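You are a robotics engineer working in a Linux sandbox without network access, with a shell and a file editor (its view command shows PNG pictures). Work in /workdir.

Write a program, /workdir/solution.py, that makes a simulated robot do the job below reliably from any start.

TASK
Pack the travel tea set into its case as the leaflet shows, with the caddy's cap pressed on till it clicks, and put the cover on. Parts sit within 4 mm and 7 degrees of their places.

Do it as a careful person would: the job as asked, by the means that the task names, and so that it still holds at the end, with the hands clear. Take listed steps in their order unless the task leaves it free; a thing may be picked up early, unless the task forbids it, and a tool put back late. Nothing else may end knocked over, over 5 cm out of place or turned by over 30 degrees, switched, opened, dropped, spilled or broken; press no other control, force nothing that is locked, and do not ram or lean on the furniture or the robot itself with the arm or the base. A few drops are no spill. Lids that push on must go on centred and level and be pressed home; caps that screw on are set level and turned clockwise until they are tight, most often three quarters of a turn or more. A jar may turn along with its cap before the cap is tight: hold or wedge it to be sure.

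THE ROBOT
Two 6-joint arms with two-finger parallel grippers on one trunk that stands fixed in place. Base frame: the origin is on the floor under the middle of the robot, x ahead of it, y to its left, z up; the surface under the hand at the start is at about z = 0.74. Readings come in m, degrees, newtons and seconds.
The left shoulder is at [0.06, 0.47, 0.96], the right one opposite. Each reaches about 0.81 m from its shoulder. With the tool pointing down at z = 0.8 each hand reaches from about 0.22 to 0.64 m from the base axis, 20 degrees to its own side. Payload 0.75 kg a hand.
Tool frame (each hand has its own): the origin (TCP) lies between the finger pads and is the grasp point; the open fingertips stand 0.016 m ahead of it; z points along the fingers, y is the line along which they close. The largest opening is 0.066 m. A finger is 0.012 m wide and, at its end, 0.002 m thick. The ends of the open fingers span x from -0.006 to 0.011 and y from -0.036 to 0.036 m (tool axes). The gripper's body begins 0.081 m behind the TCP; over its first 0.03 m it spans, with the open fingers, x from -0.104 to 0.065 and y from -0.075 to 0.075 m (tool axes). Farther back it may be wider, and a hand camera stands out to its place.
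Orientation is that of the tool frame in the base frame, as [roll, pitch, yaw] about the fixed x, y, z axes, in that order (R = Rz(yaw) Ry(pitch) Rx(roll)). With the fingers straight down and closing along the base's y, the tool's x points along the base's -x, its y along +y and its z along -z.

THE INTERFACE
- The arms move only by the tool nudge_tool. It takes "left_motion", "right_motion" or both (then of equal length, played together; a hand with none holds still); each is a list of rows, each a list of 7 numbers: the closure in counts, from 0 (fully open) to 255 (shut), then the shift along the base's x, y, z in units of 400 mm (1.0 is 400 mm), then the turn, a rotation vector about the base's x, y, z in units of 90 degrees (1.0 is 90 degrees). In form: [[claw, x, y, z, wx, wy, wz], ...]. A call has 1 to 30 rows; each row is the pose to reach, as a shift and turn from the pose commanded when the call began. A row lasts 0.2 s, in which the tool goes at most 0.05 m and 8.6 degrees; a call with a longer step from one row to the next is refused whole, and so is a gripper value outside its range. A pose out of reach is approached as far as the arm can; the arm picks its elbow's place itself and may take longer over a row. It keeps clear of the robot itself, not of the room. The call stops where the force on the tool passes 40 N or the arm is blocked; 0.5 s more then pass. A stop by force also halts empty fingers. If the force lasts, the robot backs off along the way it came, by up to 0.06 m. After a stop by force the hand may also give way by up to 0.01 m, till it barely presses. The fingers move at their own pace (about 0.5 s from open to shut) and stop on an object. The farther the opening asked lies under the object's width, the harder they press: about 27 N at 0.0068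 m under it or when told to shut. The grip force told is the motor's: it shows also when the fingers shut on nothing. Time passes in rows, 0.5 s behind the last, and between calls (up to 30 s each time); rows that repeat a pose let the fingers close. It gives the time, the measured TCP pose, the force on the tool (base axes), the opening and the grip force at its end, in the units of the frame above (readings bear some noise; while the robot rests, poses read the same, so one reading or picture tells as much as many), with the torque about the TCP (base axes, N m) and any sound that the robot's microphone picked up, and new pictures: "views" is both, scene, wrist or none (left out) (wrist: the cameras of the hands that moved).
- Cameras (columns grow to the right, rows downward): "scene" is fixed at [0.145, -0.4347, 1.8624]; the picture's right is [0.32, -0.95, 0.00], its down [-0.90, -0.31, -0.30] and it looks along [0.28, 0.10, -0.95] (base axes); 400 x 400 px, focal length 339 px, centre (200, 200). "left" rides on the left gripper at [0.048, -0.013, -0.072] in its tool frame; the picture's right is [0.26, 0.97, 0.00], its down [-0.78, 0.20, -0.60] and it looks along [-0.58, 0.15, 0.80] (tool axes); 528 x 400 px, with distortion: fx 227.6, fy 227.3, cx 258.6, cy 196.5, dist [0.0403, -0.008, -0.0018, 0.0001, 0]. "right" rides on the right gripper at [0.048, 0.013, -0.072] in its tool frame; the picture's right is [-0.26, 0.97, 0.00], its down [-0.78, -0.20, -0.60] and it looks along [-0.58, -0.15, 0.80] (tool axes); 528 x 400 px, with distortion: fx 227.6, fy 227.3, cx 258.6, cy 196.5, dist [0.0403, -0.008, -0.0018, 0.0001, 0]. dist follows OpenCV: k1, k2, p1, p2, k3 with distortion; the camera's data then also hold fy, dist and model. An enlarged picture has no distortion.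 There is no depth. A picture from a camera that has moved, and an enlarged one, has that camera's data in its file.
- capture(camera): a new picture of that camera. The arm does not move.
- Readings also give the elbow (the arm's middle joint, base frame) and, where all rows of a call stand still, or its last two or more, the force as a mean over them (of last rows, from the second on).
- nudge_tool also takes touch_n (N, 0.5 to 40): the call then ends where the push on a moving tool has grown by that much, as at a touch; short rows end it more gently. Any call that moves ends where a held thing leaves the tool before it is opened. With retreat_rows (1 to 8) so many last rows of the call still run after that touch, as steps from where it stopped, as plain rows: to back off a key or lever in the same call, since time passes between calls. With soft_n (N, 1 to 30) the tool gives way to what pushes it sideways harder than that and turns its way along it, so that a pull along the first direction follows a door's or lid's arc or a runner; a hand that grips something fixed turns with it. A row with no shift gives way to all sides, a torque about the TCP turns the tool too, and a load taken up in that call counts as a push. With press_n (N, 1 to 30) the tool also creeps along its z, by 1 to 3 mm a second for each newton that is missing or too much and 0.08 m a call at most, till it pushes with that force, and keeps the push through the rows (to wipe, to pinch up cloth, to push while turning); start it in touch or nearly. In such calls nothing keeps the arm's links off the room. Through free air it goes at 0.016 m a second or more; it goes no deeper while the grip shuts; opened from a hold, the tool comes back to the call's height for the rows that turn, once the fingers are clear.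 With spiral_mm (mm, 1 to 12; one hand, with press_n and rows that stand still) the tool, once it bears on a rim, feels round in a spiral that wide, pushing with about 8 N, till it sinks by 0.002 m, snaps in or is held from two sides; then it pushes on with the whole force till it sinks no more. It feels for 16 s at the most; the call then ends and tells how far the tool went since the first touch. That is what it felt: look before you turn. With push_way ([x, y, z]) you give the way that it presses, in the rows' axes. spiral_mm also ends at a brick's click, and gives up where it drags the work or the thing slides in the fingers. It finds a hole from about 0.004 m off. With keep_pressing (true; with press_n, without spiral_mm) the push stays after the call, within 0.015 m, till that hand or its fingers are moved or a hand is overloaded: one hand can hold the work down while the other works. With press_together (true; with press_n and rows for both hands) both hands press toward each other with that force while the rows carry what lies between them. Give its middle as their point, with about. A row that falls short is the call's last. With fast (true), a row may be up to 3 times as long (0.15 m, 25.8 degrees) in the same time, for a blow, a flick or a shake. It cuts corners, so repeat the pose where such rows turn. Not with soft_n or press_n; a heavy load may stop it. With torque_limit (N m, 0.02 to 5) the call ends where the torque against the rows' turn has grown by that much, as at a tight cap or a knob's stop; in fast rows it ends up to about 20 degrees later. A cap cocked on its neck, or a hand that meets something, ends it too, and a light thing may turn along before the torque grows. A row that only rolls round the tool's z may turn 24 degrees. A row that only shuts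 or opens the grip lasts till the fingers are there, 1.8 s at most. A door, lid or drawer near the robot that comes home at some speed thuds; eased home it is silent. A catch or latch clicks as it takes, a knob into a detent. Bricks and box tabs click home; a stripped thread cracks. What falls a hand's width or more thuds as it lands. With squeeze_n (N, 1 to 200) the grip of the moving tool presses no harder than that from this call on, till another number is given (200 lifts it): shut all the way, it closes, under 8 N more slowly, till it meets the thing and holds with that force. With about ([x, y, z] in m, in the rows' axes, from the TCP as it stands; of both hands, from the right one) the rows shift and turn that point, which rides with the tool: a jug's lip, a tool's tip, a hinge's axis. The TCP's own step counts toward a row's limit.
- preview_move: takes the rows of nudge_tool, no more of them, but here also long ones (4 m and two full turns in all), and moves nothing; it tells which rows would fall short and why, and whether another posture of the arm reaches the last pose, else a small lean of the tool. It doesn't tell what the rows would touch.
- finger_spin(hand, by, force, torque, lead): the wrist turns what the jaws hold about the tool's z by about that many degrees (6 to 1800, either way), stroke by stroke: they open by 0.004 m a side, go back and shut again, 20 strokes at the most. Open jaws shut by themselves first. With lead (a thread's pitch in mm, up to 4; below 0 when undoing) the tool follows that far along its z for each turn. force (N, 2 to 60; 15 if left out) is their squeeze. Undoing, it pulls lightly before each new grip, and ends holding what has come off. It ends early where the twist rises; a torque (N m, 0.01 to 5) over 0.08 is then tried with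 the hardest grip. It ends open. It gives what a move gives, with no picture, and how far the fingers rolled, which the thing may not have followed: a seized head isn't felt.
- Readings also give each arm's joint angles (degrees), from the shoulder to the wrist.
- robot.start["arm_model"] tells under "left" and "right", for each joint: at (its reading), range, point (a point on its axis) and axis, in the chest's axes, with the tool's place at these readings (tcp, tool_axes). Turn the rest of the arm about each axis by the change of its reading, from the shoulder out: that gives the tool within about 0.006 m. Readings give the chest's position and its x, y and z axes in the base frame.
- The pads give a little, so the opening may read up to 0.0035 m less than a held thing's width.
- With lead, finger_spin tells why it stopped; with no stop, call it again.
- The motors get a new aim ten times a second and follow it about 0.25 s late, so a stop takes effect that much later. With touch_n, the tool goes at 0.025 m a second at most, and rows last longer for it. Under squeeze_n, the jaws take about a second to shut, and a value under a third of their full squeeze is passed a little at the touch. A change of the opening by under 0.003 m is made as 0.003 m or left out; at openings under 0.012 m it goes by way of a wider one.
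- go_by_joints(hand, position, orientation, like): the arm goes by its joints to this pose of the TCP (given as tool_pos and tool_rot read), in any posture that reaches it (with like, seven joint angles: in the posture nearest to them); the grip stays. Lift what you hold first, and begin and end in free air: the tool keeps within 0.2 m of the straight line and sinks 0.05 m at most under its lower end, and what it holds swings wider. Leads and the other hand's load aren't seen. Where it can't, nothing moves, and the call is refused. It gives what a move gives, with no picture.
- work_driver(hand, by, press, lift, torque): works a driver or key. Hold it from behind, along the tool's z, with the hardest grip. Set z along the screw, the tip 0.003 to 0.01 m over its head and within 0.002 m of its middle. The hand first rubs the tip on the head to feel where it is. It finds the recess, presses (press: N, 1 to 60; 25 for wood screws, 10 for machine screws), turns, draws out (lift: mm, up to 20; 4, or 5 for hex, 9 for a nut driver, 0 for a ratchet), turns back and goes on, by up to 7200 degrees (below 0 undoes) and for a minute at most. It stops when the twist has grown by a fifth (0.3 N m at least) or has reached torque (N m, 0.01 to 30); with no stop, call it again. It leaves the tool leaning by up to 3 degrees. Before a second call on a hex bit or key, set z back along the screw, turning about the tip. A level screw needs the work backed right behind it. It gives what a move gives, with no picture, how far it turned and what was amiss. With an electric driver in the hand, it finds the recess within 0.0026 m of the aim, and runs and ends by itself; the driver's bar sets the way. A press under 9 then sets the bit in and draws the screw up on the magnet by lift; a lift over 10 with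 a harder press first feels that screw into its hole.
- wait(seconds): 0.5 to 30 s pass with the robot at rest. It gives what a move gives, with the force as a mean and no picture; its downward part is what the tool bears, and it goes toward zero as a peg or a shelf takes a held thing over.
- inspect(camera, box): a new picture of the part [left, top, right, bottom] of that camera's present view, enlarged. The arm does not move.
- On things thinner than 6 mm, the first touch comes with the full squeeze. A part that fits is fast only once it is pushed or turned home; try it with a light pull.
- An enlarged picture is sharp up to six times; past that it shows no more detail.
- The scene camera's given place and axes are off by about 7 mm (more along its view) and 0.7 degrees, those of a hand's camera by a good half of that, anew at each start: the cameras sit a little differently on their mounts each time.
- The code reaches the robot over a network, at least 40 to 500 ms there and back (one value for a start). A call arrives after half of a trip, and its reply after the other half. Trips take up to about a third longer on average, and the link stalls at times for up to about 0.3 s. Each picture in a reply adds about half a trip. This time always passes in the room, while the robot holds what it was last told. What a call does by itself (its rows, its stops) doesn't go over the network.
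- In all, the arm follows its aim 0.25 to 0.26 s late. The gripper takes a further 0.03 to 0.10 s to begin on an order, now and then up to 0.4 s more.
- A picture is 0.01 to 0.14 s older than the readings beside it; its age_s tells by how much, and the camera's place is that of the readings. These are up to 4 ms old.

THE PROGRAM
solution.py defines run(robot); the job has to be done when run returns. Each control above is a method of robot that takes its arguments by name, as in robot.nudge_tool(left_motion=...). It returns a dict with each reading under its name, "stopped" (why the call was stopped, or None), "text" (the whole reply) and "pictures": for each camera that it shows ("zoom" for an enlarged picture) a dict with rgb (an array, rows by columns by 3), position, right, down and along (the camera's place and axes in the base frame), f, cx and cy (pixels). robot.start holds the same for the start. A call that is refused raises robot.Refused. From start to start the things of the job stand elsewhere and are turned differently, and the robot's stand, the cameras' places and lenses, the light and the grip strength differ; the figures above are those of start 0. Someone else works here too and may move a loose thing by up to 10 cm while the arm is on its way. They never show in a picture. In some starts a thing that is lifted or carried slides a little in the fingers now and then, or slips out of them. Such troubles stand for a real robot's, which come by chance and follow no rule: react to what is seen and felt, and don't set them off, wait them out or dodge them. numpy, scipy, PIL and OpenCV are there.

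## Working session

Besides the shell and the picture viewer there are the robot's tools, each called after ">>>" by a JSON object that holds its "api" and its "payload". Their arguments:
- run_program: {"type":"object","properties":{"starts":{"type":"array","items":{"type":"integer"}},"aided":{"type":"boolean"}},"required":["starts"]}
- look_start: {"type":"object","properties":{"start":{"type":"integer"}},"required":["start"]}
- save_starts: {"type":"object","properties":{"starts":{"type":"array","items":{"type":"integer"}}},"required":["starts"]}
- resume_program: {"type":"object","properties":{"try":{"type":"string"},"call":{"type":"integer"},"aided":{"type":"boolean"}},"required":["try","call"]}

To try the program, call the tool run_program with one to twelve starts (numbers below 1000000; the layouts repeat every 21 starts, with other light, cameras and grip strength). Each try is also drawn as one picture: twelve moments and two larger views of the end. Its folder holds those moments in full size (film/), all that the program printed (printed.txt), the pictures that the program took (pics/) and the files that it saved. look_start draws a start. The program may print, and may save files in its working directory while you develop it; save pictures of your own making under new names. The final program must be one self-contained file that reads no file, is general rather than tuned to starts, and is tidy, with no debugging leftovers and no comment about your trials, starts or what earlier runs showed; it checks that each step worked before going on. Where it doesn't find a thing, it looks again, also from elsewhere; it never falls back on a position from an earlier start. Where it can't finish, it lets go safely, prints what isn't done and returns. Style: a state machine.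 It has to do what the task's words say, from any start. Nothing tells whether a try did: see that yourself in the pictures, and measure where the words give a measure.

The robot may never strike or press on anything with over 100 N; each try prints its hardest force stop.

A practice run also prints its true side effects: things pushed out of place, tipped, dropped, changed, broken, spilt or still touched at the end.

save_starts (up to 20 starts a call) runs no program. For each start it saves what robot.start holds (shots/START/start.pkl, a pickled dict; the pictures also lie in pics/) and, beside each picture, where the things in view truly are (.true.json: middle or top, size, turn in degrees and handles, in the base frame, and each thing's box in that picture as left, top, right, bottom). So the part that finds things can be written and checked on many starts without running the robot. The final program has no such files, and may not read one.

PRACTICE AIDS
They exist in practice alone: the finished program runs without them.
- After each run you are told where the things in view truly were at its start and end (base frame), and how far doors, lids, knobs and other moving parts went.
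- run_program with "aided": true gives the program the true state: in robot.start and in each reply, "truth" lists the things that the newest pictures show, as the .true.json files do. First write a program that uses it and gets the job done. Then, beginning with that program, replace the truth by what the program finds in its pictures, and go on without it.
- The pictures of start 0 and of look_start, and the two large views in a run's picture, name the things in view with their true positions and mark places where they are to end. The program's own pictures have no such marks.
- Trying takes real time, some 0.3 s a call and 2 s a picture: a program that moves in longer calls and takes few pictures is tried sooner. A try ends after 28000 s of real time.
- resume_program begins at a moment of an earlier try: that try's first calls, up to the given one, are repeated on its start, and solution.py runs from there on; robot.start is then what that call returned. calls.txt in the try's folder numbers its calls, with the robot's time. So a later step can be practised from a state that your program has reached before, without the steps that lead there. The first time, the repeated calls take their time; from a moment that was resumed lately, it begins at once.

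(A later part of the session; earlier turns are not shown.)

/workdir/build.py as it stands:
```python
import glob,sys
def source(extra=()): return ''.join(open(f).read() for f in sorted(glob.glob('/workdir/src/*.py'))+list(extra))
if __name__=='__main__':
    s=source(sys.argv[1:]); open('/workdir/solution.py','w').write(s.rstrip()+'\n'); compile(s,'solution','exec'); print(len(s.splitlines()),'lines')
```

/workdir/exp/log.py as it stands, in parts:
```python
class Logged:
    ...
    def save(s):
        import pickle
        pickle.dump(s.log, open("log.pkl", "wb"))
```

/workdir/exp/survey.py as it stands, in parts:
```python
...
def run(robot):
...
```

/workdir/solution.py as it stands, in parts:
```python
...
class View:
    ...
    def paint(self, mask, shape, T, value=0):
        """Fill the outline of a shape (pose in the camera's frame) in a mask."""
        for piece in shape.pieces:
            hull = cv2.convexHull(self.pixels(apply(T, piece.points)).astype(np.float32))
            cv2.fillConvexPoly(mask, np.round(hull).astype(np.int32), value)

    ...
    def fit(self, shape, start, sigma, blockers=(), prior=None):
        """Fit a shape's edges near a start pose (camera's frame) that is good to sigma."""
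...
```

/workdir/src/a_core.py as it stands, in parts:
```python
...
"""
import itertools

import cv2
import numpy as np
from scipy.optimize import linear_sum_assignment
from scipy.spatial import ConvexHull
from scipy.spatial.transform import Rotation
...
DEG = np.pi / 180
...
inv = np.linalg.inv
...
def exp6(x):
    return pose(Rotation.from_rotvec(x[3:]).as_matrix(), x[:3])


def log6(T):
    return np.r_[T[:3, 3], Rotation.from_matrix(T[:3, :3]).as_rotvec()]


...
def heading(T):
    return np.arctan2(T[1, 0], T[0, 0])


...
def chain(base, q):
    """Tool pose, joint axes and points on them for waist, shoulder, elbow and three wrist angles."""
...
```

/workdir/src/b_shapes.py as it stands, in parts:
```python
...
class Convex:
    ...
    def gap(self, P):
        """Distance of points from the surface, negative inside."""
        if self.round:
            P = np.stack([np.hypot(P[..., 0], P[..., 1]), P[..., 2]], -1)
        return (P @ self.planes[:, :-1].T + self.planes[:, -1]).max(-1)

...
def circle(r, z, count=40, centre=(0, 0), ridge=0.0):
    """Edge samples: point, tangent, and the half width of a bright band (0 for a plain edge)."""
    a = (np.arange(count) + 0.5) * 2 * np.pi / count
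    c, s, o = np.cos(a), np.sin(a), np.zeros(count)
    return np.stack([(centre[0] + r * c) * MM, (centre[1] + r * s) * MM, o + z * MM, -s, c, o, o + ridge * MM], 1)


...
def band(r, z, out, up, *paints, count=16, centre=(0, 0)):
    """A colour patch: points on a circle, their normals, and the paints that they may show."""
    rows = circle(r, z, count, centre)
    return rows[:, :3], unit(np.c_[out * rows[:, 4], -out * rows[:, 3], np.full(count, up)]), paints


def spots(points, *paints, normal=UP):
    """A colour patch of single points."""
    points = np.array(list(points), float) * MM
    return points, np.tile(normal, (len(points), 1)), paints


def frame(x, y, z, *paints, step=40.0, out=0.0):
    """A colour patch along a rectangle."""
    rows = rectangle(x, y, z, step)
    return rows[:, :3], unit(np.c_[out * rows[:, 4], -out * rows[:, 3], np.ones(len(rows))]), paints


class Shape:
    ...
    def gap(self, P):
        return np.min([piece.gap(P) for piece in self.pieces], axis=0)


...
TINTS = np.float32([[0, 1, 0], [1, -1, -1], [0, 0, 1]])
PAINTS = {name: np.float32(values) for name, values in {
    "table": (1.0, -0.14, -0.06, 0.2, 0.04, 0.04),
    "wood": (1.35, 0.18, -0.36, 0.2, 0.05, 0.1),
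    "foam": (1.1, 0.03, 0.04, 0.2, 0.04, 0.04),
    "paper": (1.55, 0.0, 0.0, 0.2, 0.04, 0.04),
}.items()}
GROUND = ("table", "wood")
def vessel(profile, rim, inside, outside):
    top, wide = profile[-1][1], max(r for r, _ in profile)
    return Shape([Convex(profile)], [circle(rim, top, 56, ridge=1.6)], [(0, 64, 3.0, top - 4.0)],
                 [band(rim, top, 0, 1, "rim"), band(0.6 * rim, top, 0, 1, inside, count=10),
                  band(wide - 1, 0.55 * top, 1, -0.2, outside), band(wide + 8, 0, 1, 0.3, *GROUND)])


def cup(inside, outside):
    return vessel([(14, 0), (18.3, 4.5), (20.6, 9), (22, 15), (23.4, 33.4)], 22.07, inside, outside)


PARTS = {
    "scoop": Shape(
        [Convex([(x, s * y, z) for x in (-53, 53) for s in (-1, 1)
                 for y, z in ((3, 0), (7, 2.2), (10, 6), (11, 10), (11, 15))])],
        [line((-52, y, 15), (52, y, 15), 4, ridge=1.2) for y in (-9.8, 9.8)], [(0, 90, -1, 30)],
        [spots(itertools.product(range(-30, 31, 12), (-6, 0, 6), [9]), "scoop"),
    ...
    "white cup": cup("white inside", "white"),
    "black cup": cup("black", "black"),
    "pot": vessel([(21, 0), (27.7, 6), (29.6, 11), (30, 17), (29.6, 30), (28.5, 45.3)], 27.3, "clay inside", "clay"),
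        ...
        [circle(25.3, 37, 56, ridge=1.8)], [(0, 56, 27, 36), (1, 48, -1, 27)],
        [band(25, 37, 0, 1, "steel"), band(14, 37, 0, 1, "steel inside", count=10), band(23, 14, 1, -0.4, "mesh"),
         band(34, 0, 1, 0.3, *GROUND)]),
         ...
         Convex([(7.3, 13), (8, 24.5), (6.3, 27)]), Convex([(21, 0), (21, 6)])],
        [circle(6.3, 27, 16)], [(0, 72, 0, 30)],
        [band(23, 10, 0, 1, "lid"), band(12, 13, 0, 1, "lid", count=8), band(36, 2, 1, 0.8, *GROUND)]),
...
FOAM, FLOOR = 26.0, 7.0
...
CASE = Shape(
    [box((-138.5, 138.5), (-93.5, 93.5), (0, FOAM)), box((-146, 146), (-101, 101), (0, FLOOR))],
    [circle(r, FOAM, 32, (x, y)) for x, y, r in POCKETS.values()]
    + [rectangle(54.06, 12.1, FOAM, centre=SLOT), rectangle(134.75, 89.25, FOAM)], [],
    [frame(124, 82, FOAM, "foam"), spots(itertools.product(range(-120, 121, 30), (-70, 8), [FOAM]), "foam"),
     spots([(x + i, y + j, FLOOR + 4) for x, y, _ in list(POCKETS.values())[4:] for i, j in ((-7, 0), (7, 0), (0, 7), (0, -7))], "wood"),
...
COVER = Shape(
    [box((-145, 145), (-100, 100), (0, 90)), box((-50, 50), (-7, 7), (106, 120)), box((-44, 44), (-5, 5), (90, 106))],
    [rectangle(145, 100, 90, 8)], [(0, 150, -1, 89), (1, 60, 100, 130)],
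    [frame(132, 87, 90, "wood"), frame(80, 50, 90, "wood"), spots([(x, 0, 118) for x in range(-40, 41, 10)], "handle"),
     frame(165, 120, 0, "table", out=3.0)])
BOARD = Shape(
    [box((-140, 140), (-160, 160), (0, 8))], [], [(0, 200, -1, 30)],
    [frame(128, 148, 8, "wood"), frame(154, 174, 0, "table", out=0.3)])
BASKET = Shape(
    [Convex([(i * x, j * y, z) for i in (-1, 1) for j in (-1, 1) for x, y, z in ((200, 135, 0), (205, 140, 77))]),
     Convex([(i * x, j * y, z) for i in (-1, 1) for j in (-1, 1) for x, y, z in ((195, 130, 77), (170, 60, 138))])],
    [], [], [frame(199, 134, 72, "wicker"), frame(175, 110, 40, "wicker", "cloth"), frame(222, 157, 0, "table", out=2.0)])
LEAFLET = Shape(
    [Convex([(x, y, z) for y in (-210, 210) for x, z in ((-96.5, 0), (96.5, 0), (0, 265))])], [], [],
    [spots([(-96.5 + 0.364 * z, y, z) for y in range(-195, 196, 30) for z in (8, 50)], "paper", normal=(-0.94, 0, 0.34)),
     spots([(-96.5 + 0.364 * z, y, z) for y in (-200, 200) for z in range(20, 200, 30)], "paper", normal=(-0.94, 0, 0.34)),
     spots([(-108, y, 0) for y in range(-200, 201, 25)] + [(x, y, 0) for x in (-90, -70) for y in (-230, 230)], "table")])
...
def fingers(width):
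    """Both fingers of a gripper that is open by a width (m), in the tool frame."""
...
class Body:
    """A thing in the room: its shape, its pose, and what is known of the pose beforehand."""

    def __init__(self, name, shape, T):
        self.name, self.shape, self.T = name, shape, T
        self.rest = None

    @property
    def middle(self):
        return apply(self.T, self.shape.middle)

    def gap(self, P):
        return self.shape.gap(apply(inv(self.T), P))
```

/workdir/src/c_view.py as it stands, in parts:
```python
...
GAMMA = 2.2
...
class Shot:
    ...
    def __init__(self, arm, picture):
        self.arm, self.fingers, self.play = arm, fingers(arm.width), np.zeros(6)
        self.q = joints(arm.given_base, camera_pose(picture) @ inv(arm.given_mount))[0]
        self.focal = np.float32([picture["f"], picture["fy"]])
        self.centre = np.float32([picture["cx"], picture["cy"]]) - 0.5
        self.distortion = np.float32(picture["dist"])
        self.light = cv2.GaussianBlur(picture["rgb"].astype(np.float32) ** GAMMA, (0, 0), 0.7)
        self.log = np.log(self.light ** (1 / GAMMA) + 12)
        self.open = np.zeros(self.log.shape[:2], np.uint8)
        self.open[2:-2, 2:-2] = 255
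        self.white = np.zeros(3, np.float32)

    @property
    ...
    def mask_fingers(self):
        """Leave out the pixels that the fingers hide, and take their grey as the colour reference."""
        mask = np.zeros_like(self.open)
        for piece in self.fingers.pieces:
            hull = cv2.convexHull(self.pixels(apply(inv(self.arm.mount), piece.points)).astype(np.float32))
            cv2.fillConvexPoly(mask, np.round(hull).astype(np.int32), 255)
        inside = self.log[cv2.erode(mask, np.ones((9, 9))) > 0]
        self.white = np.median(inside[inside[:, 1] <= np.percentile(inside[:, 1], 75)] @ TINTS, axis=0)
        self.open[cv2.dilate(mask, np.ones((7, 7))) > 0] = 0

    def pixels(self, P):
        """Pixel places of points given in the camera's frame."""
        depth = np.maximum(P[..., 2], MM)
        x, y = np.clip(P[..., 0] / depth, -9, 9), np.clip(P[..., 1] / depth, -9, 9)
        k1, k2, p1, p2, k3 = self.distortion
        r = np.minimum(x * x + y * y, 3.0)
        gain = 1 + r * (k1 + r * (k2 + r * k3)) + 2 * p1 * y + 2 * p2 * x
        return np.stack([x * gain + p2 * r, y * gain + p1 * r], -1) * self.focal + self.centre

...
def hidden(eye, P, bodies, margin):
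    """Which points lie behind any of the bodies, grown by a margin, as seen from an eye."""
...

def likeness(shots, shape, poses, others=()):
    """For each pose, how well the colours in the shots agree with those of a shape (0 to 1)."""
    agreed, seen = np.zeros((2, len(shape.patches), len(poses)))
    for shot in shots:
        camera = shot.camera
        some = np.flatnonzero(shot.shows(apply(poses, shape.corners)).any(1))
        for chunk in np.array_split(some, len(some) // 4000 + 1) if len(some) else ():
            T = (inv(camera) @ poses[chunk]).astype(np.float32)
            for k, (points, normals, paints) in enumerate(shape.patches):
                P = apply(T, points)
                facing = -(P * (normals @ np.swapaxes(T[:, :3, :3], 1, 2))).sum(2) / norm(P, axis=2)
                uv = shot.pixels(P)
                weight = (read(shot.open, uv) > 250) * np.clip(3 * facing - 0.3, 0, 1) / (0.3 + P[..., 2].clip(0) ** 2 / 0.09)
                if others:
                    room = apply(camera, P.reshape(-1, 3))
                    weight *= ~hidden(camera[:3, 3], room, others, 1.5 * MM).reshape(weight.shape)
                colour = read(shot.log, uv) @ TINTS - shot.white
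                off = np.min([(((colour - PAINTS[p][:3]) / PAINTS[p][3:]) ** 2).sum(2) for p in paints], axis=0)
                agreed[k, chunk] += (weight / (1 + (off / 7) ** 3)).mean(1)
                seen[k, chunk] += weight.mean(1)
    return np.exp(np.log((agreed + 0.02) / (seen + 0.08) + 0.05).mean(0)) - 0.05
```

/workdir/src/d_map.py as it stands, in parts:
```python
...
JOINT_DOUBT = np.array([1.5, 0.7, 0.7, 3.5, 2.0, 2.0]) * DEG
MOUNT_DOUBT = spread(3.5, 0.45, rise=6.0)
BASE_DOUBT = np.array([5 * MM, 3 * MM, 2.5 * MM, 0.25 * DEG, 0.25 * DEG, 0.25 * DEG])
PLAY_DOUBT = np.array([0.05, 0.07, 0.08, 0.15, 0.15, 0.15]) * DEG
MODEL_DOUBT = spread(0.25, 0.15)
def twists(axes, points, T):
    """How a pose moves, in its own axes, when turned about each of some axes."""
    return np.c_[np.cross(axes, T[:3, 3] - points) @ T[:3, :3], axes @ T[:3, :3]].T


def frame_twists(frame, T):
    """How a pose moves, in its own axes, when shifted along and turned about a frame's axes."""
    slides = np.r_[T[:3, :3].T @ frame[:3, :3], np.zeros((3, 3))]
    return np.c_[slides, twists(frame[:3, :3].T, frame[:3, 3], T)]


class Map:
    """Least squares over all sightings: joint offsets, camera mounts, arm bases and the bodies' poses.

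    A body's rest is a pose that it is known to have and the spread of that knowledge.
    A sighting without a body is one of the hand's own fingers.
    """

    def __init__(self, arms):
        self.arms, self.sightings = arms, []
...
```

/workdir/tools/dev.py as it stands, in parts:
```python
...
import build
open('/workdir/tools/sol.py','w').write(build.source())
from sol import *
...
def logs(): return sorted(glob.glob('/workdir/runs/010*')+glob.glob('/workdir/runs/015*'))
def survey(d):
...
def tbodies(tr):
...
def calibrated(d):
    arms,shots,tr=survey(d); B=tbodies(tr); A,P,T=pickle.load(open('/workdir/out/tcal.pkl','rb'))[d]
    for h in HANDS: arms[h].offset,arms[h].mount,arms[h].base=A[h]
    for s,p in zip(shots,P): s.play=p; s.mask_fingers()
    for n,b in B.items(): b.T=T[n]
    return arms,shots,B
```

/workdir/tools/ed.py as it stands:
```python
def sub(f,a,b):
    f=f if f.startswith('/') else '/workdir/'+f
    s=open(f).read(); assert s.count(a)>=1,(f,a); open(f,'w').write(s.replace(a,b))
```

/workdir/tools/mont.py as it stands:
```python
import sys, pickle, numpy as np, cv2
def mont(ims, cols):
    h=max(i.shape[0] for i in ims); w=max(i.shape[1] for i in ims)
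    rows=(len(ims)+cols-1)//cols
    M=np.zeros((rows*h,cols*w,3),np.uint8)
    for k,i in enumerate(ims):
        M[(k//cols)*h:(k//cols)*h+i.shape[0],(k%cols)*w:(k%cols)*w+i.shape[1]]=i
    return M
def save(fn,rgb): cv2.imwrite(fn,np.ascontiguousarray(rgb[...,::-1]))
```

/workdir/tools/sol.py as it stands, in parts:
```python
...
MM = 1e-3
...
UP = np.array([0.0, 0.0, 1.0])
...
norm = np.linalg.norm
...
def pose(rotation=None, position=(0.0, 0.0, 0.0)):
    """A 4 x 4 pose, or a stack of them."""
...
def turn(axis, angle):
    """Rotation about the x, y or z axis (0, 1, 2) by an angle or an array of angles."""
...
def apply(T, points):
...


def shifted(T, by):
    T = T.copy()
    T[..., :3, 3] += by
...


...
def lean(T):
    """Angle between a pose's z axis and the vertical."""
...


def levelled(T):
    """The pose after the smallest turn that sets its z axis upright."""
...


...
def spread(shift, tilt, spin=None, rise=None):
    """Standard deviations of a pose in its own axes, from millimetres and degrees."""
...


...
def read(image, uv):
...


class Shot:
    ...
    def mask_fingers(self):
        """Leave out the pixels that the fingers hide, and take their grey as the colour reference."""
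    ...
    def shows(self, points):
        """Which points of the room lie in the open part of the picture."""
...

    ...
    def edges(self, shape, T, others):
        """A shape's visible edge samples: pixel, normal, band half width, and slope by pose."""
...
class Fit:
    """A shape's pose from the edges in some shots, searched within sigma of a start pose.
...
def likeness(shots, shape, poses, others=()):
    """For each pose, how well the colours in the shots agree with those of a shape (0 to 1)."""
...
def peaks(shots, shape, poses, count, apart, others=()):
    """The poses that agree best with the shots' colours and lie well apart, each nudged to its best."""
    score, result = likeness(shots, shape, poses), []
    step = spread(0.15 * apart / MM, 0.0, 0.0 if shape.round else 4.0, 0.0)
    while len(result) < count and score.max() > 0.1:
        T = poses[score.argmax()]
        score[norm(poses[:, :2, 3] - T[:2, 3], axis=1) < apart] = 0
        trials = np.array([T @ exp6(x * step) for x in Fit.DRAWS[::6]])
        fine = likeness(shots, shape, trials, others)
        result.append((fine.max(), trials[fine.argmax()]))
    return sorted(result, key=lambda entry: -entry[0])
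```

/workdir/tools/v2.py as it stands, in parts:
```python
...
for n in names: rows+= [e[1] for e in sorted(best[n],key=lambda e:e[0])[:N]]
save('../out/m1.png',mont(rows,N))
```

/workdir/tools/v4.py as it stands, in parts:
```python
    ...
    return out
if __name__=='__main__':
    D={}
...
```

```bash
cd /workdir/tools; export OMP_NUM_THREADS=1 OPENBLAS_NUM_THREADS=1
python - <<'E'
from ed import sub
f='src/b_shapes.py'
s=open('../'+f).read(); a=s.index('    "table": (1.0'); b=s.index('}.items()}')
new='''    "table": (1.0, -0.12, -0.07, 0.22, 0.025, 0.025), "wood": (1.35, 0.165, -0.32, 0.17, 0.035, 0.065),
    "foam": (1.1, 0.03, -0.01, 0.15, 0.02, 0.02), "paper": (1.58, 0.0, 0.0, 0.14, 0.025, 0.025),
    "wicker": (1.05, 0.2, -0.33, 0.22, 0.045, 0.07), "cloth": (0.7, 0.25, -0.1, 0.36, 0.27, 0.2),
    "handle": (0.6, 0.2, -0.1, 0.29, 0.06, 0.055), "rim": (1.46, 0.02, -0.085, 0.15, 0.035, 0.035),
    "green": (1.04, -0.06, -0.24, 0.12, 0.04, 0.04), "green inside": (0.92, -0.15, -0.15, 0.16, 0.025, 0.025),
    "blue": (0.42, -0.06, 0.21, 0.17, 0.08, 0.08), "blue inside": (0.9, -0.05, 0.025, 0.15, 0.015, 0.02),
    "white": (1.08, 0.04, -0.09, 0.14, 0.055, 0.05), "white inside": (0.95, 0.0, -0.018, 0.16, 0.015, 0.02),
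    "black": (0.0, 0.19, -0.3, 0.22, 0.04, 0.06), "black inside": (-0.35, 0.2, -0.18, 0.25, 0.075, 0.09),
    "clay": (0.2, 0.56, -0.29, 0.12, 0.04, 0.04), "clay inside": (-0.4, 0.51, -0.17, 0.22, 0.1, 0.075),
    "cream": (1.19, 0.085, -0.21, 0.12, 0.025, 0.03), "cream inside": (0.68, 0.05, -0.175, 0.24, 0.022, 0.045),
    "foil": (1.25, 0.1, -0.4, 0.29, 0.055, 0.13), "label": (0.1, 0.85, -0.28, 0.2, 0.13, 0.075),
    "tin": (1.47, 0.01, -0.035, 0.21, 0.022, 0.022), "tin side": (0.58, 0.16, -0.3, 0.15, 0.1, 0.1),
    "steel": (1.55, -0.025, 0.015, 0.23, 0.03, 0.03), "steel inside": (0.92, -0.03, 0.055, 0.25, 0.016, 0.02),
    "mesh": (0.72, 0.08, -0.2, 0.16, 0.1, 0.09), "lid": (0.87, 0.335, -0.09, 0.12, 0.04, 0.04),
    "scoop": (0.56, 0.28, -0.33, 0.18, 0.05, 0.11),
'''
open('../'+f,'w').write(s[:a]+new+s[b:])
sub(f,'cup("black", "black")','cup("black inside", "black")')
sub(f,'[circle(6.3, 27, 16)]','[]')
sub(f,'        self.rest = None\n','')
sub(f,'A thing in the room: its shape, its pose, and what is known of the pose beforehand.','A thing in the room.')
s=open('../src/d_map.py').read(); a=s.index('class Map:')
open('../src/d_map.py','w').write(s[:a]+'''def sighting(shot, body, fit):
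    """What a fit tells: a body's pose (or, for None, the hand's own) in the camera's frame, and its weight."""
    information = inv(inv(fit.information + 1e-3 * np.eye(6)) + np.diag(MODEL_DOUBT ** 2))
    return shot, body, inv(shot.camera) @ fit.T, information


class Map:
    """A filter over the arms' joint offsets, camera mounts and bases, and the bodies' poses.
    Each of these is a key (owner, attribute) with six numbers of doubt."""

    def __init__(self, arms):
        self.mean, self.doubt = {}, np.zeros((0, 0))
        for arm in arms:
            for part, sigma in (("offset", JOINT_DOUBT), ("mount", MOUNT_DOUBT), ("base", BASE_DOUBT)):
                self.assume(arm, sigma, part)

    def assume(self, owner, sigma, part="T"):
        """Forget what was known of a key, and take its present value to be right within sigma."""
        self.mean[owner, part] = getattr(owner, part)
        self.doubt = np.pad(self.doubt, (0, 6 * len(self.mean) - len(self.doubt)))
        slot = 6 * list(self.mean).index((owner, part)) + np.arange(6)
        self.doubt[slot], self.doubt[:, slot] = 0.0, 0.0
        self.doubt[slot, slot] = sigma ** 2

    def solve(self, sightings, keep=False):
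        """Robust least squares over some sightings. Only with keep do they count from now on."""
        shots = list(dict.fromkeys(entry[0] for entry in sightings))
        mean = {**self.mean, **{(shot, "play"): np.zeros(6) for shot in shots}}
        slot = {key: 6 * i + np.arange(6) for i, key in enumerate(mean)}
        prior = block_diag(inv(self.doubt), *[np.diag(PLAY_DOUBT ** -2.0)] * len(shots))
        for _ in range(3):
            strayed = [log6(inv(value) @ getattr(*key)) if value.ndim == 2 else getattr(*key) - value
                       for key, value in mean.items()]
            H, g = prior.copy(), prior @ np.concatenate(strayed)
            chains = {shot: chain(shot.arm.base, shot.q + shot.arm.offset + shot.play) for shot in shots}
            for shot, body, seen, information in sightings:
                arm, (tool, axes, points) = shot.arm, chains[shot]
                camera, T = tool @ arm.mount, tool if body is None else body.T
                J = {(arm, "mount"): -frame_twists(camera, T)}
                if body is not None:
                    J[arm, "offset"] = J[shot, "play"] = -twists(axes, points, T)
                    J[arm, "base"], J[body, "T"] = -frame_twists(arm.base, T), np.eye(6)
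                index, J = np.concatenate([slot[key] for key in J]), np.hstack(list(J.values()))
                error = log6(inv(camera @ seen) @ T)
                weight = information / np.sqrt(1 + error @ information @ error / 12)
                H[np.ix_(index, index)] += J.T @ weight @ J
                g[index] += J.T @ weight @ error
            for key, step in zip(mean, -np.linalg.solve(H, g).reshape(-1, 6)):
                value = getattr(*key)
                setattr(*key, value @ exp6(step) if value.ndim == 2 else value + step)
        if keep:
            self.mean = {key: getattr(*key) for key in self.mean}
            self.doubt = inv(H)[:len(self.doubt), :len(self.doubt)]


''')
sub('src/a_core.py','from scipy.optimize import linear_sum_assignment\n','from scipy.linalg import block_diag\n')
E
python - <<'E'
import glob,json,numpy as np,pickle
from dev import *
for d in logs():
    arms,shots,tr=survey(d); B=tbodies(tr)
    print(d[-2:],' '.join(f"{n}{(B[n].T[:3,3]*1e3).round().astype(int)}{heading(B[n].T)/DEG:.0f}" for n in ('case','board','cover','basket','leaflet') if n in B), arms['left'].given_base[:3,3]*1e3)
E
```

```text
21 case[ 482 -362  740]-105 board[460 -30 740]-90 cover[ 473 -697  740]178 basket[500 300 740]0 [ 60.  470.1 959.8]
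22 case[ 495 -158  740]-91 board[460 170 740]-90 cover[ 440 -528  740]-120 basket[500 500 740]0 leaflet[ 765 -163  740]1 [ 60.1 470.  960.2]
23 case[ 480 -354  740]-86 board[460 -30 740]-90 cover[ 451 -704  740]-54 basket[500 300 740]0 [ 59.9 470.1 960. ]
24 case[ 567 -213  740]-89 board[510 120 740]-90 cover[ 492 -561  740]129 basket[550 450 740]0 leaflet[ 823 -192  740]7 [ 60.  469.9 960.1]
25 case[ 508 -169  740]-88 board[460 170 740]-90 cover[ 451 -509  740]42 basket[500 500 740]0 leaflet[ 771 -144  740]-4 [ 60.  470.  960.1]
26 case[ 465 -171  740]0 board[460 170 740]-90 cover[ 437 -543  740]-52 basket[500 500 740]0 leaflet[ 803 -153  740]2 [ 60.  470.2 960. ]
27 case[ 505 -137  740]-93 board[460 170 740]-90 cover[ 443 -488  740]-16 basket[500 500 740]0 leaflet[ 742 -154  740]1 [ 59.71 469.92 960.1 ]
28 case[ 475 -103  740]171 board[460 270 740]-90 cover[ 475 -451  740]-117 basket[500 600 740]0 leaflet[776 -62 740]-3 [ 60.1 470.  960.1]
29 case[ 504 -164  740]-90 board[460 170 740]-90 cover[ 537 -520  740]-160 basket[500 500 740]0 leaflet[ 734 -148  740]0 [ 60.  469.9 960. ]
30 case[ 474 -210  740]76 board[460 170 740]-90 cover[ 482 -553  740]17 basket[500 500 740]0 leaflet[ 779 -160  740]-6 [ 60.  470.  959.9]
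31 case[ 514 -263  740]-84 board[456  66 740]-90 cover[ 481 -651  740]170 basket[500 400 740]0 [ 59.81 470.12 960.1 ]
32 case[ 524 -156  740]-88 board[460 170 740]-90 cover[ 483 -489  740]-98 basket[500 500 740]0 leaflet[ 773 -156  740]1 [ 60.1 470.  960. ]
33 case[ 502 -188  740]-80 board[460 170 740]-89 cover[ 435 -522  740]-151 basket[500 500 740]0 leaflet[ 763 -146  740]0 [ 60.1 470.  959.9]
35 case[ 462 -147  740]-167 board[455 155 740]-87 cover[ 523 -518  740]-162 basket[500 500 740]0 leaflet[ 750 -145  740]0 [ 60.1 470.1 960. ]
37 case[ 479 -276  740]-99 board[460  70 740]-90 cover[ 514 -625  740]-165 basket[500 400 740]0 leaflet[ 738 -258  740]0 [ 60.1 469.9 960. ]
40 case[ 473 -210  740]-85 board[460 170 740]-90 cover[ 527 -551  740]16 basket[500 500 740]0 leaflet[ 786 -159  740]-4 [ 60.1 470.1 959.9]
```

```bash
cd /workdir/tools; export OMP_NUM_THREADS=1 OPENBLAS_NUM_THREADS=1; cat > ../src/f_find.py <<'E'
# ---------------------------------------------------------------- finding and tracking things

TABLE, BOARD_TOP = 0.74, 0.748
WORKTOP = ((0.24, 0.76), (-0.45, 0.46))
SHAPES = {"case": CASE, "board": BOARD, "cover": COVER, "basket": BASKET, "leaflet": LEAFLET, **PARTS}
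STANDING, ASKEW = spread(15, 0.15, 15, rise=0.3), spread(15, 15)


def yaws(step, span=(0, 360)):
    return turn(2, np.arange(*span, step) * DEG)


def lattice(area, step, z, rotations=np.eye(3)[None]):
    """Poses on a grid over ranges of x and y, with each of some rotations."""
    places = np.stack(np.meshgrid(*(np.arange(*span, step) for span in area), [z]), -1).reshape(-1, 1, 3)
    return pose(rotations, places).reshape(-1, 4, 4)


def around(point, reach):
    return [(point[k] - reach, point[k] + reach) for k in (0, 1)]


def peaks(shots, shape, poses, count, apart, others=()):
    """The poses that agree best with the shots' colours and lie well apart, each nudged to its best."""
    score, result = likeness(shots, shape, poses), []
    step = spread(0.12 * apart / MM, 0.0, 0.0 if shape.round else 4.0, 0.0)
    while len(result) < count and score.max(initial=0) > 0.1:
        T = poses[score.argmax()]
        score[norm(poses[:, :2, 3] - T[:2, 3], axis=1) < apart] = 0
        trials = np.array([T @ exp6(x * step) for x in Fit.DRAWS[::10]])
        fine = likeness(shots, shape, trials, others)
        result.append((fine.max(), trials[fine.argmax()]))
    return sorted(result, key=lambda entry: -entry[0])


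def toppled(shape):
    """Poses of a part that lies on its side or upside down, with its middle over the origin."""
    result = []
    for tilt in (65, 90, 180) if shape.round else (90, 180):
        rotations = yaws(360 if shape.round and tilt == 180 else 20) @ turn(0, tilt * DEG)
        places = -rotations @ shape.middle
        places[:, 2] = -(shape.points @ rotations[0, 2]).min()
        result += list(pose(rotations, places))
    return np.array(result)


class Scene:
    """The bodies in the room, kept up to date from every picture."""

    def __init__(self, arms):
        self.map, self.bodies = Map(arms), {}

    def others(self, *names):
        return [body for name, body in self.bodies.items() if name not in names]

    def ground(self, point):
        """The height of the table, or of the board where that lies under a point."""
        board = self.bodies.get("board")
        return BOARD_TOP if board and board.gap(np.r_[point[:2], TABLE + 4 * MM]) < 0 else TABLE

    def enter(self, name, T):
        """Take a body to be at a pose: flat on the ground if it nearly is so."""
        level = self.ground(T[:3, 3]) if name in PARTS else TABLE
        flat = lean(T) < 6 * DEG and abs(T[2, 3] - level) < 3.5 * MM
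        body = self.bodies.setdefault(name, Body(name, SHAPES[name], T))
        body.T = shifted(levelled(T), (level - T[2, 3]) * UP) if flat else T
        self.map.assume(body, STANDING if flat else ASKEW)

    def sightings(self, shots, sigma, names):
        """Fit the named bodies in each shot, near where they are taken to be."""
        result = []
        for shot, name in itertools.product(shots, names):
            body = self.bodies[name]
            if shot.shows(apply(body.T, body.shape.points)).any():
                fit = Fit([shot], body.shape, body.T, sigma, self.others(name))
                if fit.support > 0.55 and fit.count > 30:
                    result.append(sighting(shot, body, fit))
        return result

    def find_cameras(self, shots):
        """Find how each camera sits on its hand, from the fingers' edges."""
        found = []
        for shot in shots:
            fit = max((Fit([shot], shot.fingers, shot.camera @ inv(mount), spread(6, 0.45))
                       for mount in (shot.arm.mount, shot.arm.given_mount)), key=lambda fit: fit.support)
            if fit.support > 0.75:
                fit.information *= 0.2
                found.append(sighting(shot, None, fit))
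                self.map.solve(found)
        self.map.solve(found, keep=True)
        for shot in shots:
            shot.mask_fingers()

    def find_landmark(self, shots, name, twin):
        """Find the case or the board while the arms' readings are still some degrees off.
        Its twin is the turn after which it looks much the same."""
        shape, options = SHAPES[name], []
        for _, found in peaks(shots, shape, lattice(WORKTOP, 0.03, TABLE, yaws(15, (0, 180))), 1, 0.08):
            for T in (found, found @ pose(turn(2, twin))):
                fits = []
                near = lattice(around(T[:3, 3], 0.045), 0.013, TABLE, T[:3, :3] @ yaws(6, (-12, 13)))
                for shot in shots:
                    for _, start in peaks([shot], shape, near, 1, 0.05):
                        fit = Fit([shot], shape, Fit([shot], shape, start, spread(8, 3.5, rise=15)).T, spread(4, 2, rise=8))
                        if fit.support > 0.6 and fit.count > 60:
                            fits.append((shot, fit))
                options.append((sum(fit.count * (fit.support - 0.5) for _, fit in fits), T, fits))
        _, T, fits = max(options, key=lambda option: option[0], default=(0, None, []))
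        if fits:
            self.enter(name, T)
        return [sighting(shot, self.bodies[name], fit) for shot, fit in fits]

    def candidates(self, shots, name, area, lying=False):
        """Likely poses of a thing within an area, each with a score from its colours and edges."""
        shape, others = SHAPES[name], self.others(name)
        if name not in PARTS:
            poses, apart = lattice(area, 0.015, TABLE, yaws(8)), 0.06
        elif lying:
            poses, apart = (lattice(area, 0.011, TABLE + 3 * MM)[:, None] @ toppled(shape)).reshape(-1, 4, 4), 0.04
        else:
            poses, apart = lattice(area, 0.007, TABLE + 5 * MM, yaws(360 if shape.round else 12, (0, 180))), 0.035
        result = []
        for score, T in peaks(shots, shape, poses, 3, apart, others):
            if len(shape.edges) or shape.outlines:
                wide = spread(4, 9, rise=5) if name in PARTS else spread(6, 0.3, 3, rise=1)
                fit = Fit(shots, shape, Fit(shots, shape, T, wide, others).T, wide / 2, others)
                score, T = fit.support * likeness(shots, shape, fit.T[None], others)[0], fit.T
            result.append((score, name, T))
        return result

    def find(self, shots, names, area, least=0.3):
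        """Look for things within an area, first standing and then lying. Returns those not found."""
        names = list(names)
        for name in names:
            self.bodies.pop(name, None)
        for lying, needed in ((False, 1.5 * least), (True, least)):
            found = [] if not lying else [entry for entry in found if entry[1] in names]
            found += [entry for name in names if name in PARTS or not lying
                      for entry in self.candidates(shots, name, area, lying)]
            for score, name, T in sorted(found, key=lambda entry: -entry[0]):
                middle = apply(T, SHAPES[name].middle)
                if name in names and score > needed and all(body.gap(middle) > 4 * MM for body in self.others("board")):
                    self.enter(name, T)
                    self.bodies[name].score = score
                    names.remove(name)
        return names

    def survey(self, shots):
        """Calibrate the arms on the case and the board, and find everything else."""
        self.find_cameras(shots)
        seen = self.find_landmark(shots, "case", np.pi) + self.find_landmark(shots, "board", np.pi / 2)
        self.map.solve(seen)
        for sigma in (spread(6, 1.5), spread(3, 1.0)):
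            self.map.solve(self.sightings(shots, sigma, list(self.bodies)))
        self.find(shots, ["cover"], ((0.3, 0.7), (-0.85, -0.25)))
        self.find(shots, ["basket"], ((0.4, 0.65), (0.15, 0.75)))
        self.find(shots, ["leaflet"], ((0.68, 0.9), (-0.5, 0.1)))
        self.find(shots, PARTS, WORKTOP)
        for sigma, keep in ((spread(2.5, 1.5), False), (spread(1.5, 1.0), True)):
            self.map.solve(self.sightings(shots, sigma, [name for name in self.bodies if name not in ("basket", "leaflet")]), keep)


E
cat > d1.py <<'E'
from dev import *
from multiprocessing import Pool
def report(S,B):
    o=''; E={}
    # align on the case and board
    P=[(S.bodies[n].middle,B[n].centre) for n in PARTS if n in S.bodies and n in B]; off=np.median([a-b for a,b in P],0) if P else np.zeros(3)
    o+=f'off{(off*1e3).round(0)} '
    for n in SHAPES:
        if n not in S.bodies: o+=f' {n}:MISSING'; continue
        b=S.bodies[n]; sc=getattr(b,'score',1)
        if n not in B: o+=f' {n[:3]}?{sc:.2f}'; continue
        e=norm(b.middle-B[n].centre-off)*1e3; dt=lean(b.T)/DEG-B[n].tilt; dy=0 if b.shape.round else ((heading(b.T)-heading(B[n].T))/DEG+90)%180-90
        if n=='case': dy=((heading(b.T)-heading(B[n].T))/DEG+180)%360-180
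        o+=f' {n[:3]}{sc*100:.0f}/{e:.0f}'+(f'(t{B[n].tilt:.0f}{dt:+.0f})' if abs(dt)>2 or B[n].tilt else '')+(f'(y{dy:+.0f})' if abs(dy)>2 else '')
    return o
def one(d):
    arms,shots,tr=survey(d); B=tbodies(tr); t0=time.time(); S=Scene(list(arms.values())); S.survey(shots)
    return d[-2:]+' %.0fs '%(time.time()-t0)+report(S,B)
if __name__=='__main__':
    L=[d for d in logs() if len(sys.argv)<2 or d[-2:] in sys.argv[1:]]
    for o in Pool(2).imap(one,L): print(o,flush=True)
E
python d1.py 21 22 23 24
```

```text
21 115s off[ 7. -3.  0.]  case:MISSING boa100/0 cov45/9 bas87/32 lea?0.76 sco41/2 gre70/1 blu72/2 whi80/2 bla67/1 pot66/3 pit50/2 cad50/2 cap80/1 inf52/1 lid71/2
22 141s off[-2.  3.  0.]  cas100/2 boa100/1 cov60/5 bas91/32 lea87/6(y-2) sco38/2 gre70/1 blu70/1 white cup:MISSING bla74/1 pot84/1 pit78/1 cad69/0 cap80/1 inf56/1 lid70/1
23 205s off[ 8. -4. -0.]  case:MISSING boa100/1 cov55/7 bas87/32 lea?0.84 sco33/3(t0+10) gre55/3 blu46/2 whi66/2 bla39/1 pot43/1 pit36/1 cad72/2 cap50/1 inf35/1 lid46/1
24 155s off[ 2.  6. -0.]  case:MISSING boa100/0 cov56/7 bas88/33(y+2) lea76/5 sco43/2 gre67/1 blu62/0 whi69/3(t21-1) bla59/1 pot71/1 pit62/1 cad46/2 cap36/0 inf52/1 lid42/5(t0+19)
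```

```bash
cd /workdir/tools; export OMP_NUM_THREADS=1 OPENBLAS_NUM_THREADS=1; python - <<'E'
from ed import sub
f='src/c_view.py'
s=open('../'+f).read(); a=s.index('def likeness(')
open('../'+f,'w').write(s[:a]+'''def agreement(shots, patch, poses, others):
    """For each pose, the share of a patch's visible points that show its paint."""
    points, normals, paints = patch
    poses = poses.astype(np.float32)
    P, N = apply(poses, points), normals @ np.swapaxes(poses[:, :3, :3], 1, 2)
    middles, size = P.mean(1), norm(points - points.mean(0), axis=1).max()
    agreed, seen = np.zeros((2, len(poses)))
    for shot in shots:
        camera = shot.camera.astype(np.float32)
        C = (middles - camera[:3, 3]) @ camera[:3, :3]
        some = np.flatnonzero((np.abs(C[:, :2]) < C[:, 2:] * [1.2, 0.9] + 1.5 * size).all(1))
        if len(some):
            rays = P[some] - camera[:3, 3]
            far = np.einsum("ijk,ijk->ij", rays, rays)
            facing = -np.einsum("ijk,ijk->ij", rays, N[some]) / np.sqrt(far)
            uv = shot.pixels((rays.reshape(-1, 3) @ camera[:3, :3]).reshape(rays.shape))
            weight = (read(shot.open, uv) > 250) * np.clip(3 * facing - 0.3, 0, 1) / (0.3 + far / 0.09)
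            if others and weight.any():
                weight[weight > 0] *= ~hidden(camera[:3, 3], P[some][weight > 0], others, 1.5 * MM)
            agreed[some] += (weight * read(shot.painted(paints), uv)).mean(1) / 255
            seen[some] += weight.mean(1)
    return (agreed + 0.02) / (seen + 0.08)


def likeness(shots, shape, poses, others=()):
    """For each pose, how well the colours in the shots agree with a shape's (0 to 1).
    Of many poses, only the better ones are tried on the later patches."""
    score, left = np.ones(len(poses)), np.arange(len(poses))
    for patch in shape.patches:
        left = left[np.argsort(-score[left])[:max(300, len(left) // 5)]] if patch is not shape.patches[0] else left
        for chunk in np.array_split(left, len(left) // 8000 + 1):
            score[chunk] *= agreement(shots, patch, poses[chunk], others) + 0.05
    result = np.zeros(len(poses))
    result[left] = score[left] ** (1 / len(shape.patches)) - 0.05
    return result


''')
sub(f,'''        self.light = cv2.GaussianBlur(picture["rgb"].astype(np.float32) ** GAMMA, (0, 0), 0.7)
        self.log = np.log(self.light ** (1 / GAMMA) + 12)
        self.open = np.zeros(self.log.shape[:2], np.uint8)
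        self.open[2:-2, 2:-2] = 255
        self.white = np.zeros(3, np.float32)
''','''        self.light = cv2.GaussianBlur(picture["rgb"].astype(np.float32) ** GAMMA, (0, 0), 0.7)
        self.colour, self.paints = np.log(self.light ** (1 / GAMMA) + 12) @ TINTS, {}
        self.open = np.zeros(self.light.shape[:2], np.uint8)
        self.open[2:-2, 2:-2] = 255
''')
sub(f,'''        inside = self.log[cv2.erode(mask, np.ones((9, 9))) > 0]
        self.white = np.median(inside[inside[:, 1] <= np.percentile(inside[:, 1], 75)] @ TINTS, axis=0)
''','''        inside = self.colour[cv2.erode(mask, np.ones((9, 9))) > 0]
        self.colour -= np.median(inside[inside[:, 0] <= np.percentile(inside[:, 0], 75)], axis=0)
''')
sub(f,'''    def pixels(self, P):''','''    def painted(self, paints):
        """A picture of how well each pixel fits any of some paints (0 to 255)."""
        for name in set(paints) - set(self.paints):
            off = np.square((self.colour - PAINTS[name][:3]) / PAINTS[name][3:]) @ np.float32([1, 1, 1]) / 7
            self.paints[name] = (255 / (1 + off * off * off)).astype(np.uint8)
        return functools.reduce(np.maximum, (self.paints[name] for name in paints))

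    def pixels(self, P):''')
sub(f,'''    @property
    def tool(self):
        return chain(self.arm.base, self.q + self.arm.offset + self.play)[0]

    @property
    def camera(self):
        return self.tool @ self.arm.mount
''','''    @property
    def tool(self):
        q = self.q + self.arm.offset + self.play
        key = q.tobytes() + self.arm.base.tobytes()
        if key != self.cached[0]:
            self.cached = key, chain(self.arm.base, q)[0]
        return self.cached[1]

    @property
    def camera(self):
        return self.tool @ self.arm.mount
''')
sub(f,'self.arm, self.fingers, self.play = arm, fingers(arm.width), np.zeros(6)','self.arm, self.fingers, self.play, self.cached = arm, fingers(arm.width), np.zeros(6), (None, None)')
sub('src/a_core.py','import itertools\n','import functools\nimport itertools\n')
sub('src/f_find.py','lattice(WORKTOP, 0.03, TABLE, yaws(15, (0, 180)))','lattice(WORKTOP, 0.025, TABLE, yaws(12))')
f='src/b_shapes.py'
sub(f,'''[band(rim, top, 0, 1, "rim"), band(0.6 * rim, top, 0, 1, inside, count=10),''','''[band(0.6 * rim, top, 0, 1, inside, count=8), band(rim, top, 0, 1, "rim"),''')
sub(f,'''[band(25, 37, 0, 1, "steel"), band(14, 37, 0, 1, "steel inside", count=10),''','''[band(14, 37, 0, 1, "steel inside", count=8), band(25, 37, 0, 1, "steel"),''')
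sub(f,'''[frame(124, 82, FOAM, "foam"), spots(itertools.product(range(-120, 121, 30), (-70, 8), [FOAM]), "foam"),''','''[spots(itertools.product(range(-120, 121, 60), (-70, 8), [FOAM]), "foam"), frame(124, 82, FOAM, "foam"),''')
E
cat > prof2.py <<'E'
from d1 import *
import cProfile,pstats
cProfile.run('print(one(logs()[2]))','/tmp/p'); pstats.Stats('/tmp/p').sort_stats('cumtime').print_stats(22)
E
python prof2.py | cut -c1-250 | grep -v '^$' | sed 's#/workdir/tools/##'
```

```text
23 69s off[ 5. -6. -0.]  cas100/3 boa100/1 cov61/7 bas86/32 lea?0.85 sco38/3(t0+10) gre59/3 blu62/2 whi80/2 bla54/1 pot60/1 pit45/2 cad72/2 cap61/1 inf42/2 lid41/4(t0+17)
Thu Dec 24 17:03:35 2026    /tmp/p
         11044710 function calls (11044379 primitive calls) in 68.986 seconds
   Ordered by: cumulative time
   List reduced from 471 to 22 due to restriction <22>
   ncalls  tottime  percall  cumtime  percall filename:lineno(function)
        1    0.000    0.000   68.986   68.986 {built-in method builtins.exec}
        1    0.004    0.004   68.986   68.986 <string>:1(<module>)
        1    0.001    0.001   68.981   68.981 d1.py:16(one)
        1    0.001    0.001   68.561   68.561 sol.py:938(survey)
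        4    0.002    0.000   51.910   12.978 sol.py:921(find)
       17    0.045    0.003   51.893    3.053 sol.py:903(candidates)
      502    0.248    0.000   35.320    0.070 sol.py:514(__init__)
      237    0.148    0.001   31.407    0.133 sol.py:581(likeness)
      898    7.040    0.008   31.151    0.035 sol.py:557(agreement)
       79    0.112    0.001   30.481    0.386 sol.py:813(peaks)
     6873    0.811    0.000   23.974    0.003 sol.py:453(edges)
    15869    3.214    0.000   11.377    0.001 sol.py:489(hidden)
    62744    8.287    0.000   11.017    0.000 sol.py:427(pixels)
     6873    1.095    0.000    9.594    0.001 sol.py:441(samples)
        4    0.007    0.002    8.406    2.101 sol.py:859(sightings)
   226652    6.500    0.000    6.500    0.000 {method 'reduce' of 'numpy.ufunc' objects}
        2    0.003    0.001    6.169    3.084 sol.py:884(find_landmark)
    51644    0.166    0.000    6.078    0.000 sol.py:377(read)
    12765    0.058    0.000    5.834    0.000 sol.py:363(gap)
    51644    5.447    0.000    5.447    0.000 {remap}
     8005    0.981    0.000    4.732    0.001 sol.py:163(outline)
     3627    0.800    0.000    4.431    0.001 sol.py:468(response)
```

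```bash
cd /workdir/tools; export OMP_NUM_THREADS=1 OPENBLAS_NUM_THREADS=1; python - <<'E'
from ed import sub
f='src/f_find.py'
s=open('../'+f).read(); a=s.index('    def candidates('); b=s.index('    def find(self, shots, names')
open('../'+f,'w').write(s[:a]+'''    def judge(self, shots, name, T):
        """A thing's pose near a guess, with a score from its colours and edges.
        It is taken to stand flat unless a tilted pose fits clearly better."""
        shape, others = SHAPES[name], self.others(name)
        if not shape.outlines and not len(shape.edges):
            return likeness(shots, shape, T[None], others)[0], name, T
        shots, options = viewers(shots, shape, T, 5), []
        if lean(T) < 30 * DEG:
            flat = shifted(levelled(T), ((self.ground(T[:3, 3]) if name in PARTS else TABLE) - T[2, 3]) * UP)
            options.append((1.0, Fit(shots, shape, flat, spread(5, 0.3, 6, rise=0.7), others)))
        if name in PARTS and not (options and options[0][1].support > 0.8):
            options.append((0.87, Fit(shots, shape, Fit(shots, shape, T, spread(4, 9, rise=5), others).T, spread(2, 5), others)))
        trust, fit = max(options, key=lambda option: option[0] * option[1].support)
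        return fit.support * likeness(shots, shape, fit.T[None], others)[0], name, fit.T

    def candidates(self, shots, name, area, lying):
        """Likely poses of a thing within an area, each with its score."""
        shape = SHAPES[name]
        if name not in PARTS:
            poses, apart = lattice(area, 0.02, TABLE, yaws(10, (0, 360 if name == "case" else 180))), 0.06
        elif lying:
            poses, apart = (lattice(area, 0.011, TABLE + 3 * MM)[:, None] @ toppled(shape)).reshape(-1, 4, 4), 0.03
        else:
            poses, apart = lattice(area, 0.007, TABLE + 5 * MM, yaws(360 if shape.round else 12, (0, 180))), 0.035
        found = peaks(shots, shape, poses, 3, apart, self.others(name))
        return [self.judge(shots, name, T) for score, T in found if score > 0.7 * found[0][0]]

'''+s[b:])
sub(f,'''def toppled(''','''def viewers(shots, shape, T, count):
    """Up to so many of the shots that show a shape best."""
    points = apply(T, shape.points[::max(1, len(shape.points) // 40)])
    merit = [shot.shows(points).mean() / norm(shot.camera[:3, 3] - points.mean(0)) for shot in shots]
    return [shots[i] for i in np.argsort(merit)[::-1][:count] if merit[i] > 0.3]


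def toppled(''')
sub(f,'''        for shot, name in itertools.product(shots, names):
            body = self.bodies[name]
            if shot.shows(apply(body.T, body.shape.points)).any():
''','''        for name in names:
            body = self.bodies[name]
            for shot in viewers(shots, body.shape, body.T, 6 if name in PARTS else len(shots)):
''')
sub(f,'for shot in shots:\n                    for _, start in peaks([shot]','for shot in viewers(shots, shape, T, 8):\n                    for _, start in peaks([shot]')
E
python d1.py
```

```text
21 38s off[ 3. -1.  0.]  cas100/4 boa100/1 cov59/8 bas82/32(y+3) lea?0.79 sco42/1 gre72/1 blu55/2 whi79/2 bla68/1 pot73/3 pit42/2 cad70/2 cap83/1 inf58/1 lid73/2
22 35s off[-3.  2.  0.]  cas100/3 boa100/1 cov54/4 bas89/33 lea86/11 sco47/1 gre68/1 blu68/1 white cup:MISSING bla70/1 pot82/2 pit75/0 cad65/1 cap84/1 inf54/1 lid77/1
23 33s off[ 5. -4. -0.]  cas100/3 boa100/1 cov66/6 bas86/32(y+2) lea?0.84 sco40/2 gre58/3 blu72/1 whi78/2 bla70/1 pot80/2 pit60/2 cad70/2 cap79/1 inf48/2 lid70/2
24 39s off[0. 2. 0.]  cas100/2 boa100/1 cov55/3 bas87/33 lea74/8 sco48/1 gre67/1 blu65/1 whi73/2(t21-1) bla67/1 pot68/1 pit58/1 cad40/1 cap:MISSING inf54/1 lid50/1
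25 31s off[1. 2. 0.]  cas100/3 boa100/1 cov53/6 bas86/33 lea87/4 sco47/2 gre69/2 blu67/1 whi74/2 bla67/1 pot76/1 pit76/1 cad55/1 cap88/0 inf60/1 lid79/1
26 40s off[ 1.  5. -0.]  cas100/4 boa100/1 cov63/6 bas87/35(y+2) lea86/8 sco49/13(t0+82) gre75/2 blu69/1 white cup:MISSING bla66/1 pot81/1 pit83/1 cad56/1 cap86/0 inf46/2 lid80/1
27 30s off[-1.  1.  0.]  cas100/2 boa100/1 cov54/4 bas80/33(y+4) lea87/8 sco64/1 gre69/1 blu67/1 whi70/1 bla62/0 pot81/2 pit72/1 cad78/1 cap86/1 inf48/1 lid78/1
28 57s off[ 2. 10. -2.]  cas100/2 boa100/734(y+63) cov35/3 bas75/34 lea87/14 scoop:MISSING gre52/1 blu45/1 whi37/1 bla41/0 pot37/1 pit57/3 cad37/5 cap42/5 inf32/2 lid47/4(t0+14)
29 30s off[-1.  1.  0.]  cas100/2 boa100/1 cov52/5 bas87/33 lea85/7 sco53/2 gre74/1 blu62/2 whi71/2 bla63/1 pot74/1 pit85/2 cad58/1 cap67/1 inf55/1 lid77/1
30 29s off[-0.  0.  0.]  cas100/2 boa100/1 cov51/3 bas89/33 lea85/3(y-2) sco51/1 gre71/1 blu62/1 whi71/1 bla66/1 pot68/1 pit77/1 cad54/1 cap79/1 inf52/1 lid73/1
31 37s off[-1.  1.  0.]  cas100/3 boa100/1 cov63/4 bas86/40 lea?0.84 sco41/5 gre67/2 blu65/1 whi79/2 bla64/1 pot67/1 pit78/1(t14-1) cad56/1 cap68/1 inf43/2 lid68/1
32 31s off[0. 1. 0.]  cas100/2 boa100/1 cov57/5 bas85/33 lea88/3 sco45/1 gre68/1 blu62/1 whi67/1(t18-1) bla60/0 pot76/2 pit75/2(t15-0) cad65/1 cap85/1 inf48/1 lid74/1
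33 37s off[5. 0. 0.]  cas100/3 boa100/1 cov55/4 bas79/32(y+2) lea86/5 sco41/2 gre70/1 blu75/1 white cup:MISSING bla55/1 pot71/2 pit68/1 cad64/1 cap88/1 inf50/2 lid71/2
35 37s off[ 2. -4.  0.]  cas100/3 boa100/2 cov53/7 bas89/32 lea86/9 sco41/2 gre74/1 blu66/2 white cup:MISSING bla61/1 pot77/2(t19-1) pit80/1 cad60/2 cap83/1 inf55/1 lid80/2
37 31s off[ 4. -2.  0.]  cas100/2 boa100/1 cov52/2 bas85/33 lea85/2 scoop:MISSING gre71/1 blu63/1 whi77/2 bla65/1 pot74/1 pit79/1 cad64/1 cap65/1 inf53/1 lid75/1
40 27s off[ 2. -4. -0.]  cas100/2 boa100/1 cov49/4 bas83/33 lea81/4 sco57/2(t18+1) gre70/1 blu72/1 whi69/2 bla69/0 pot52/2 pit50/1 cad73/1 cap78/1 inf52/1 lid77/1
```

```bash
cd /workdir/tools; export OMP_NUM_THREADS=1 OPENBLAS_NUM_THREADS=1; cat > v5.py <<'E'
from dev import *
def crops(d,n,N,size=260,model=True,fill=.36):
    arms,shots,B=calibrated(d); b=B[n]; out=[]
    for s in viewers(shots,b.shape,b.T,N):
        P=apply(inv(s.camera),b.centre); uv=s.pixels(P); S=fill*size/(227*b.shape.size/P[2])
        M=np.float32([[S,0,size/2-S*uv[0]],[0,S,size/2-S*uv[1]]]); im=cv2.warpAffine(s.rgb,M,(size,size),flags=cv2.INTER_CUBIC)
        if model:
            for u in s.edges(b.shape,b.T,[])[0]: cv2.circle(im,tuple(int(x) for x in np.round((u-uv)*S+size/2)),1 if size>300 else 0,(255,0,255),-1)
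        out.append(im)
    return out+[np.zeros((size,size,3),np.uint8)]*(N-len(out))
if __name__=='__main__':
    L={d[-2:]:d for d in logs()}
    a=mont(sum([crops(L[k],'white cup',3,200,False,.25) for k in ('22','26','33','35')],[])+crops(L['37'],'scoop',4,200,False),8)
    b=mont(sum([crops(L[k],'cover',2,400,fill=.5) for k in ('21','25','32','35')],[]),4)
    save('../out/m1.png',np.vstack([a,b]))
E
python v5.py
```

```text
(no output)
```

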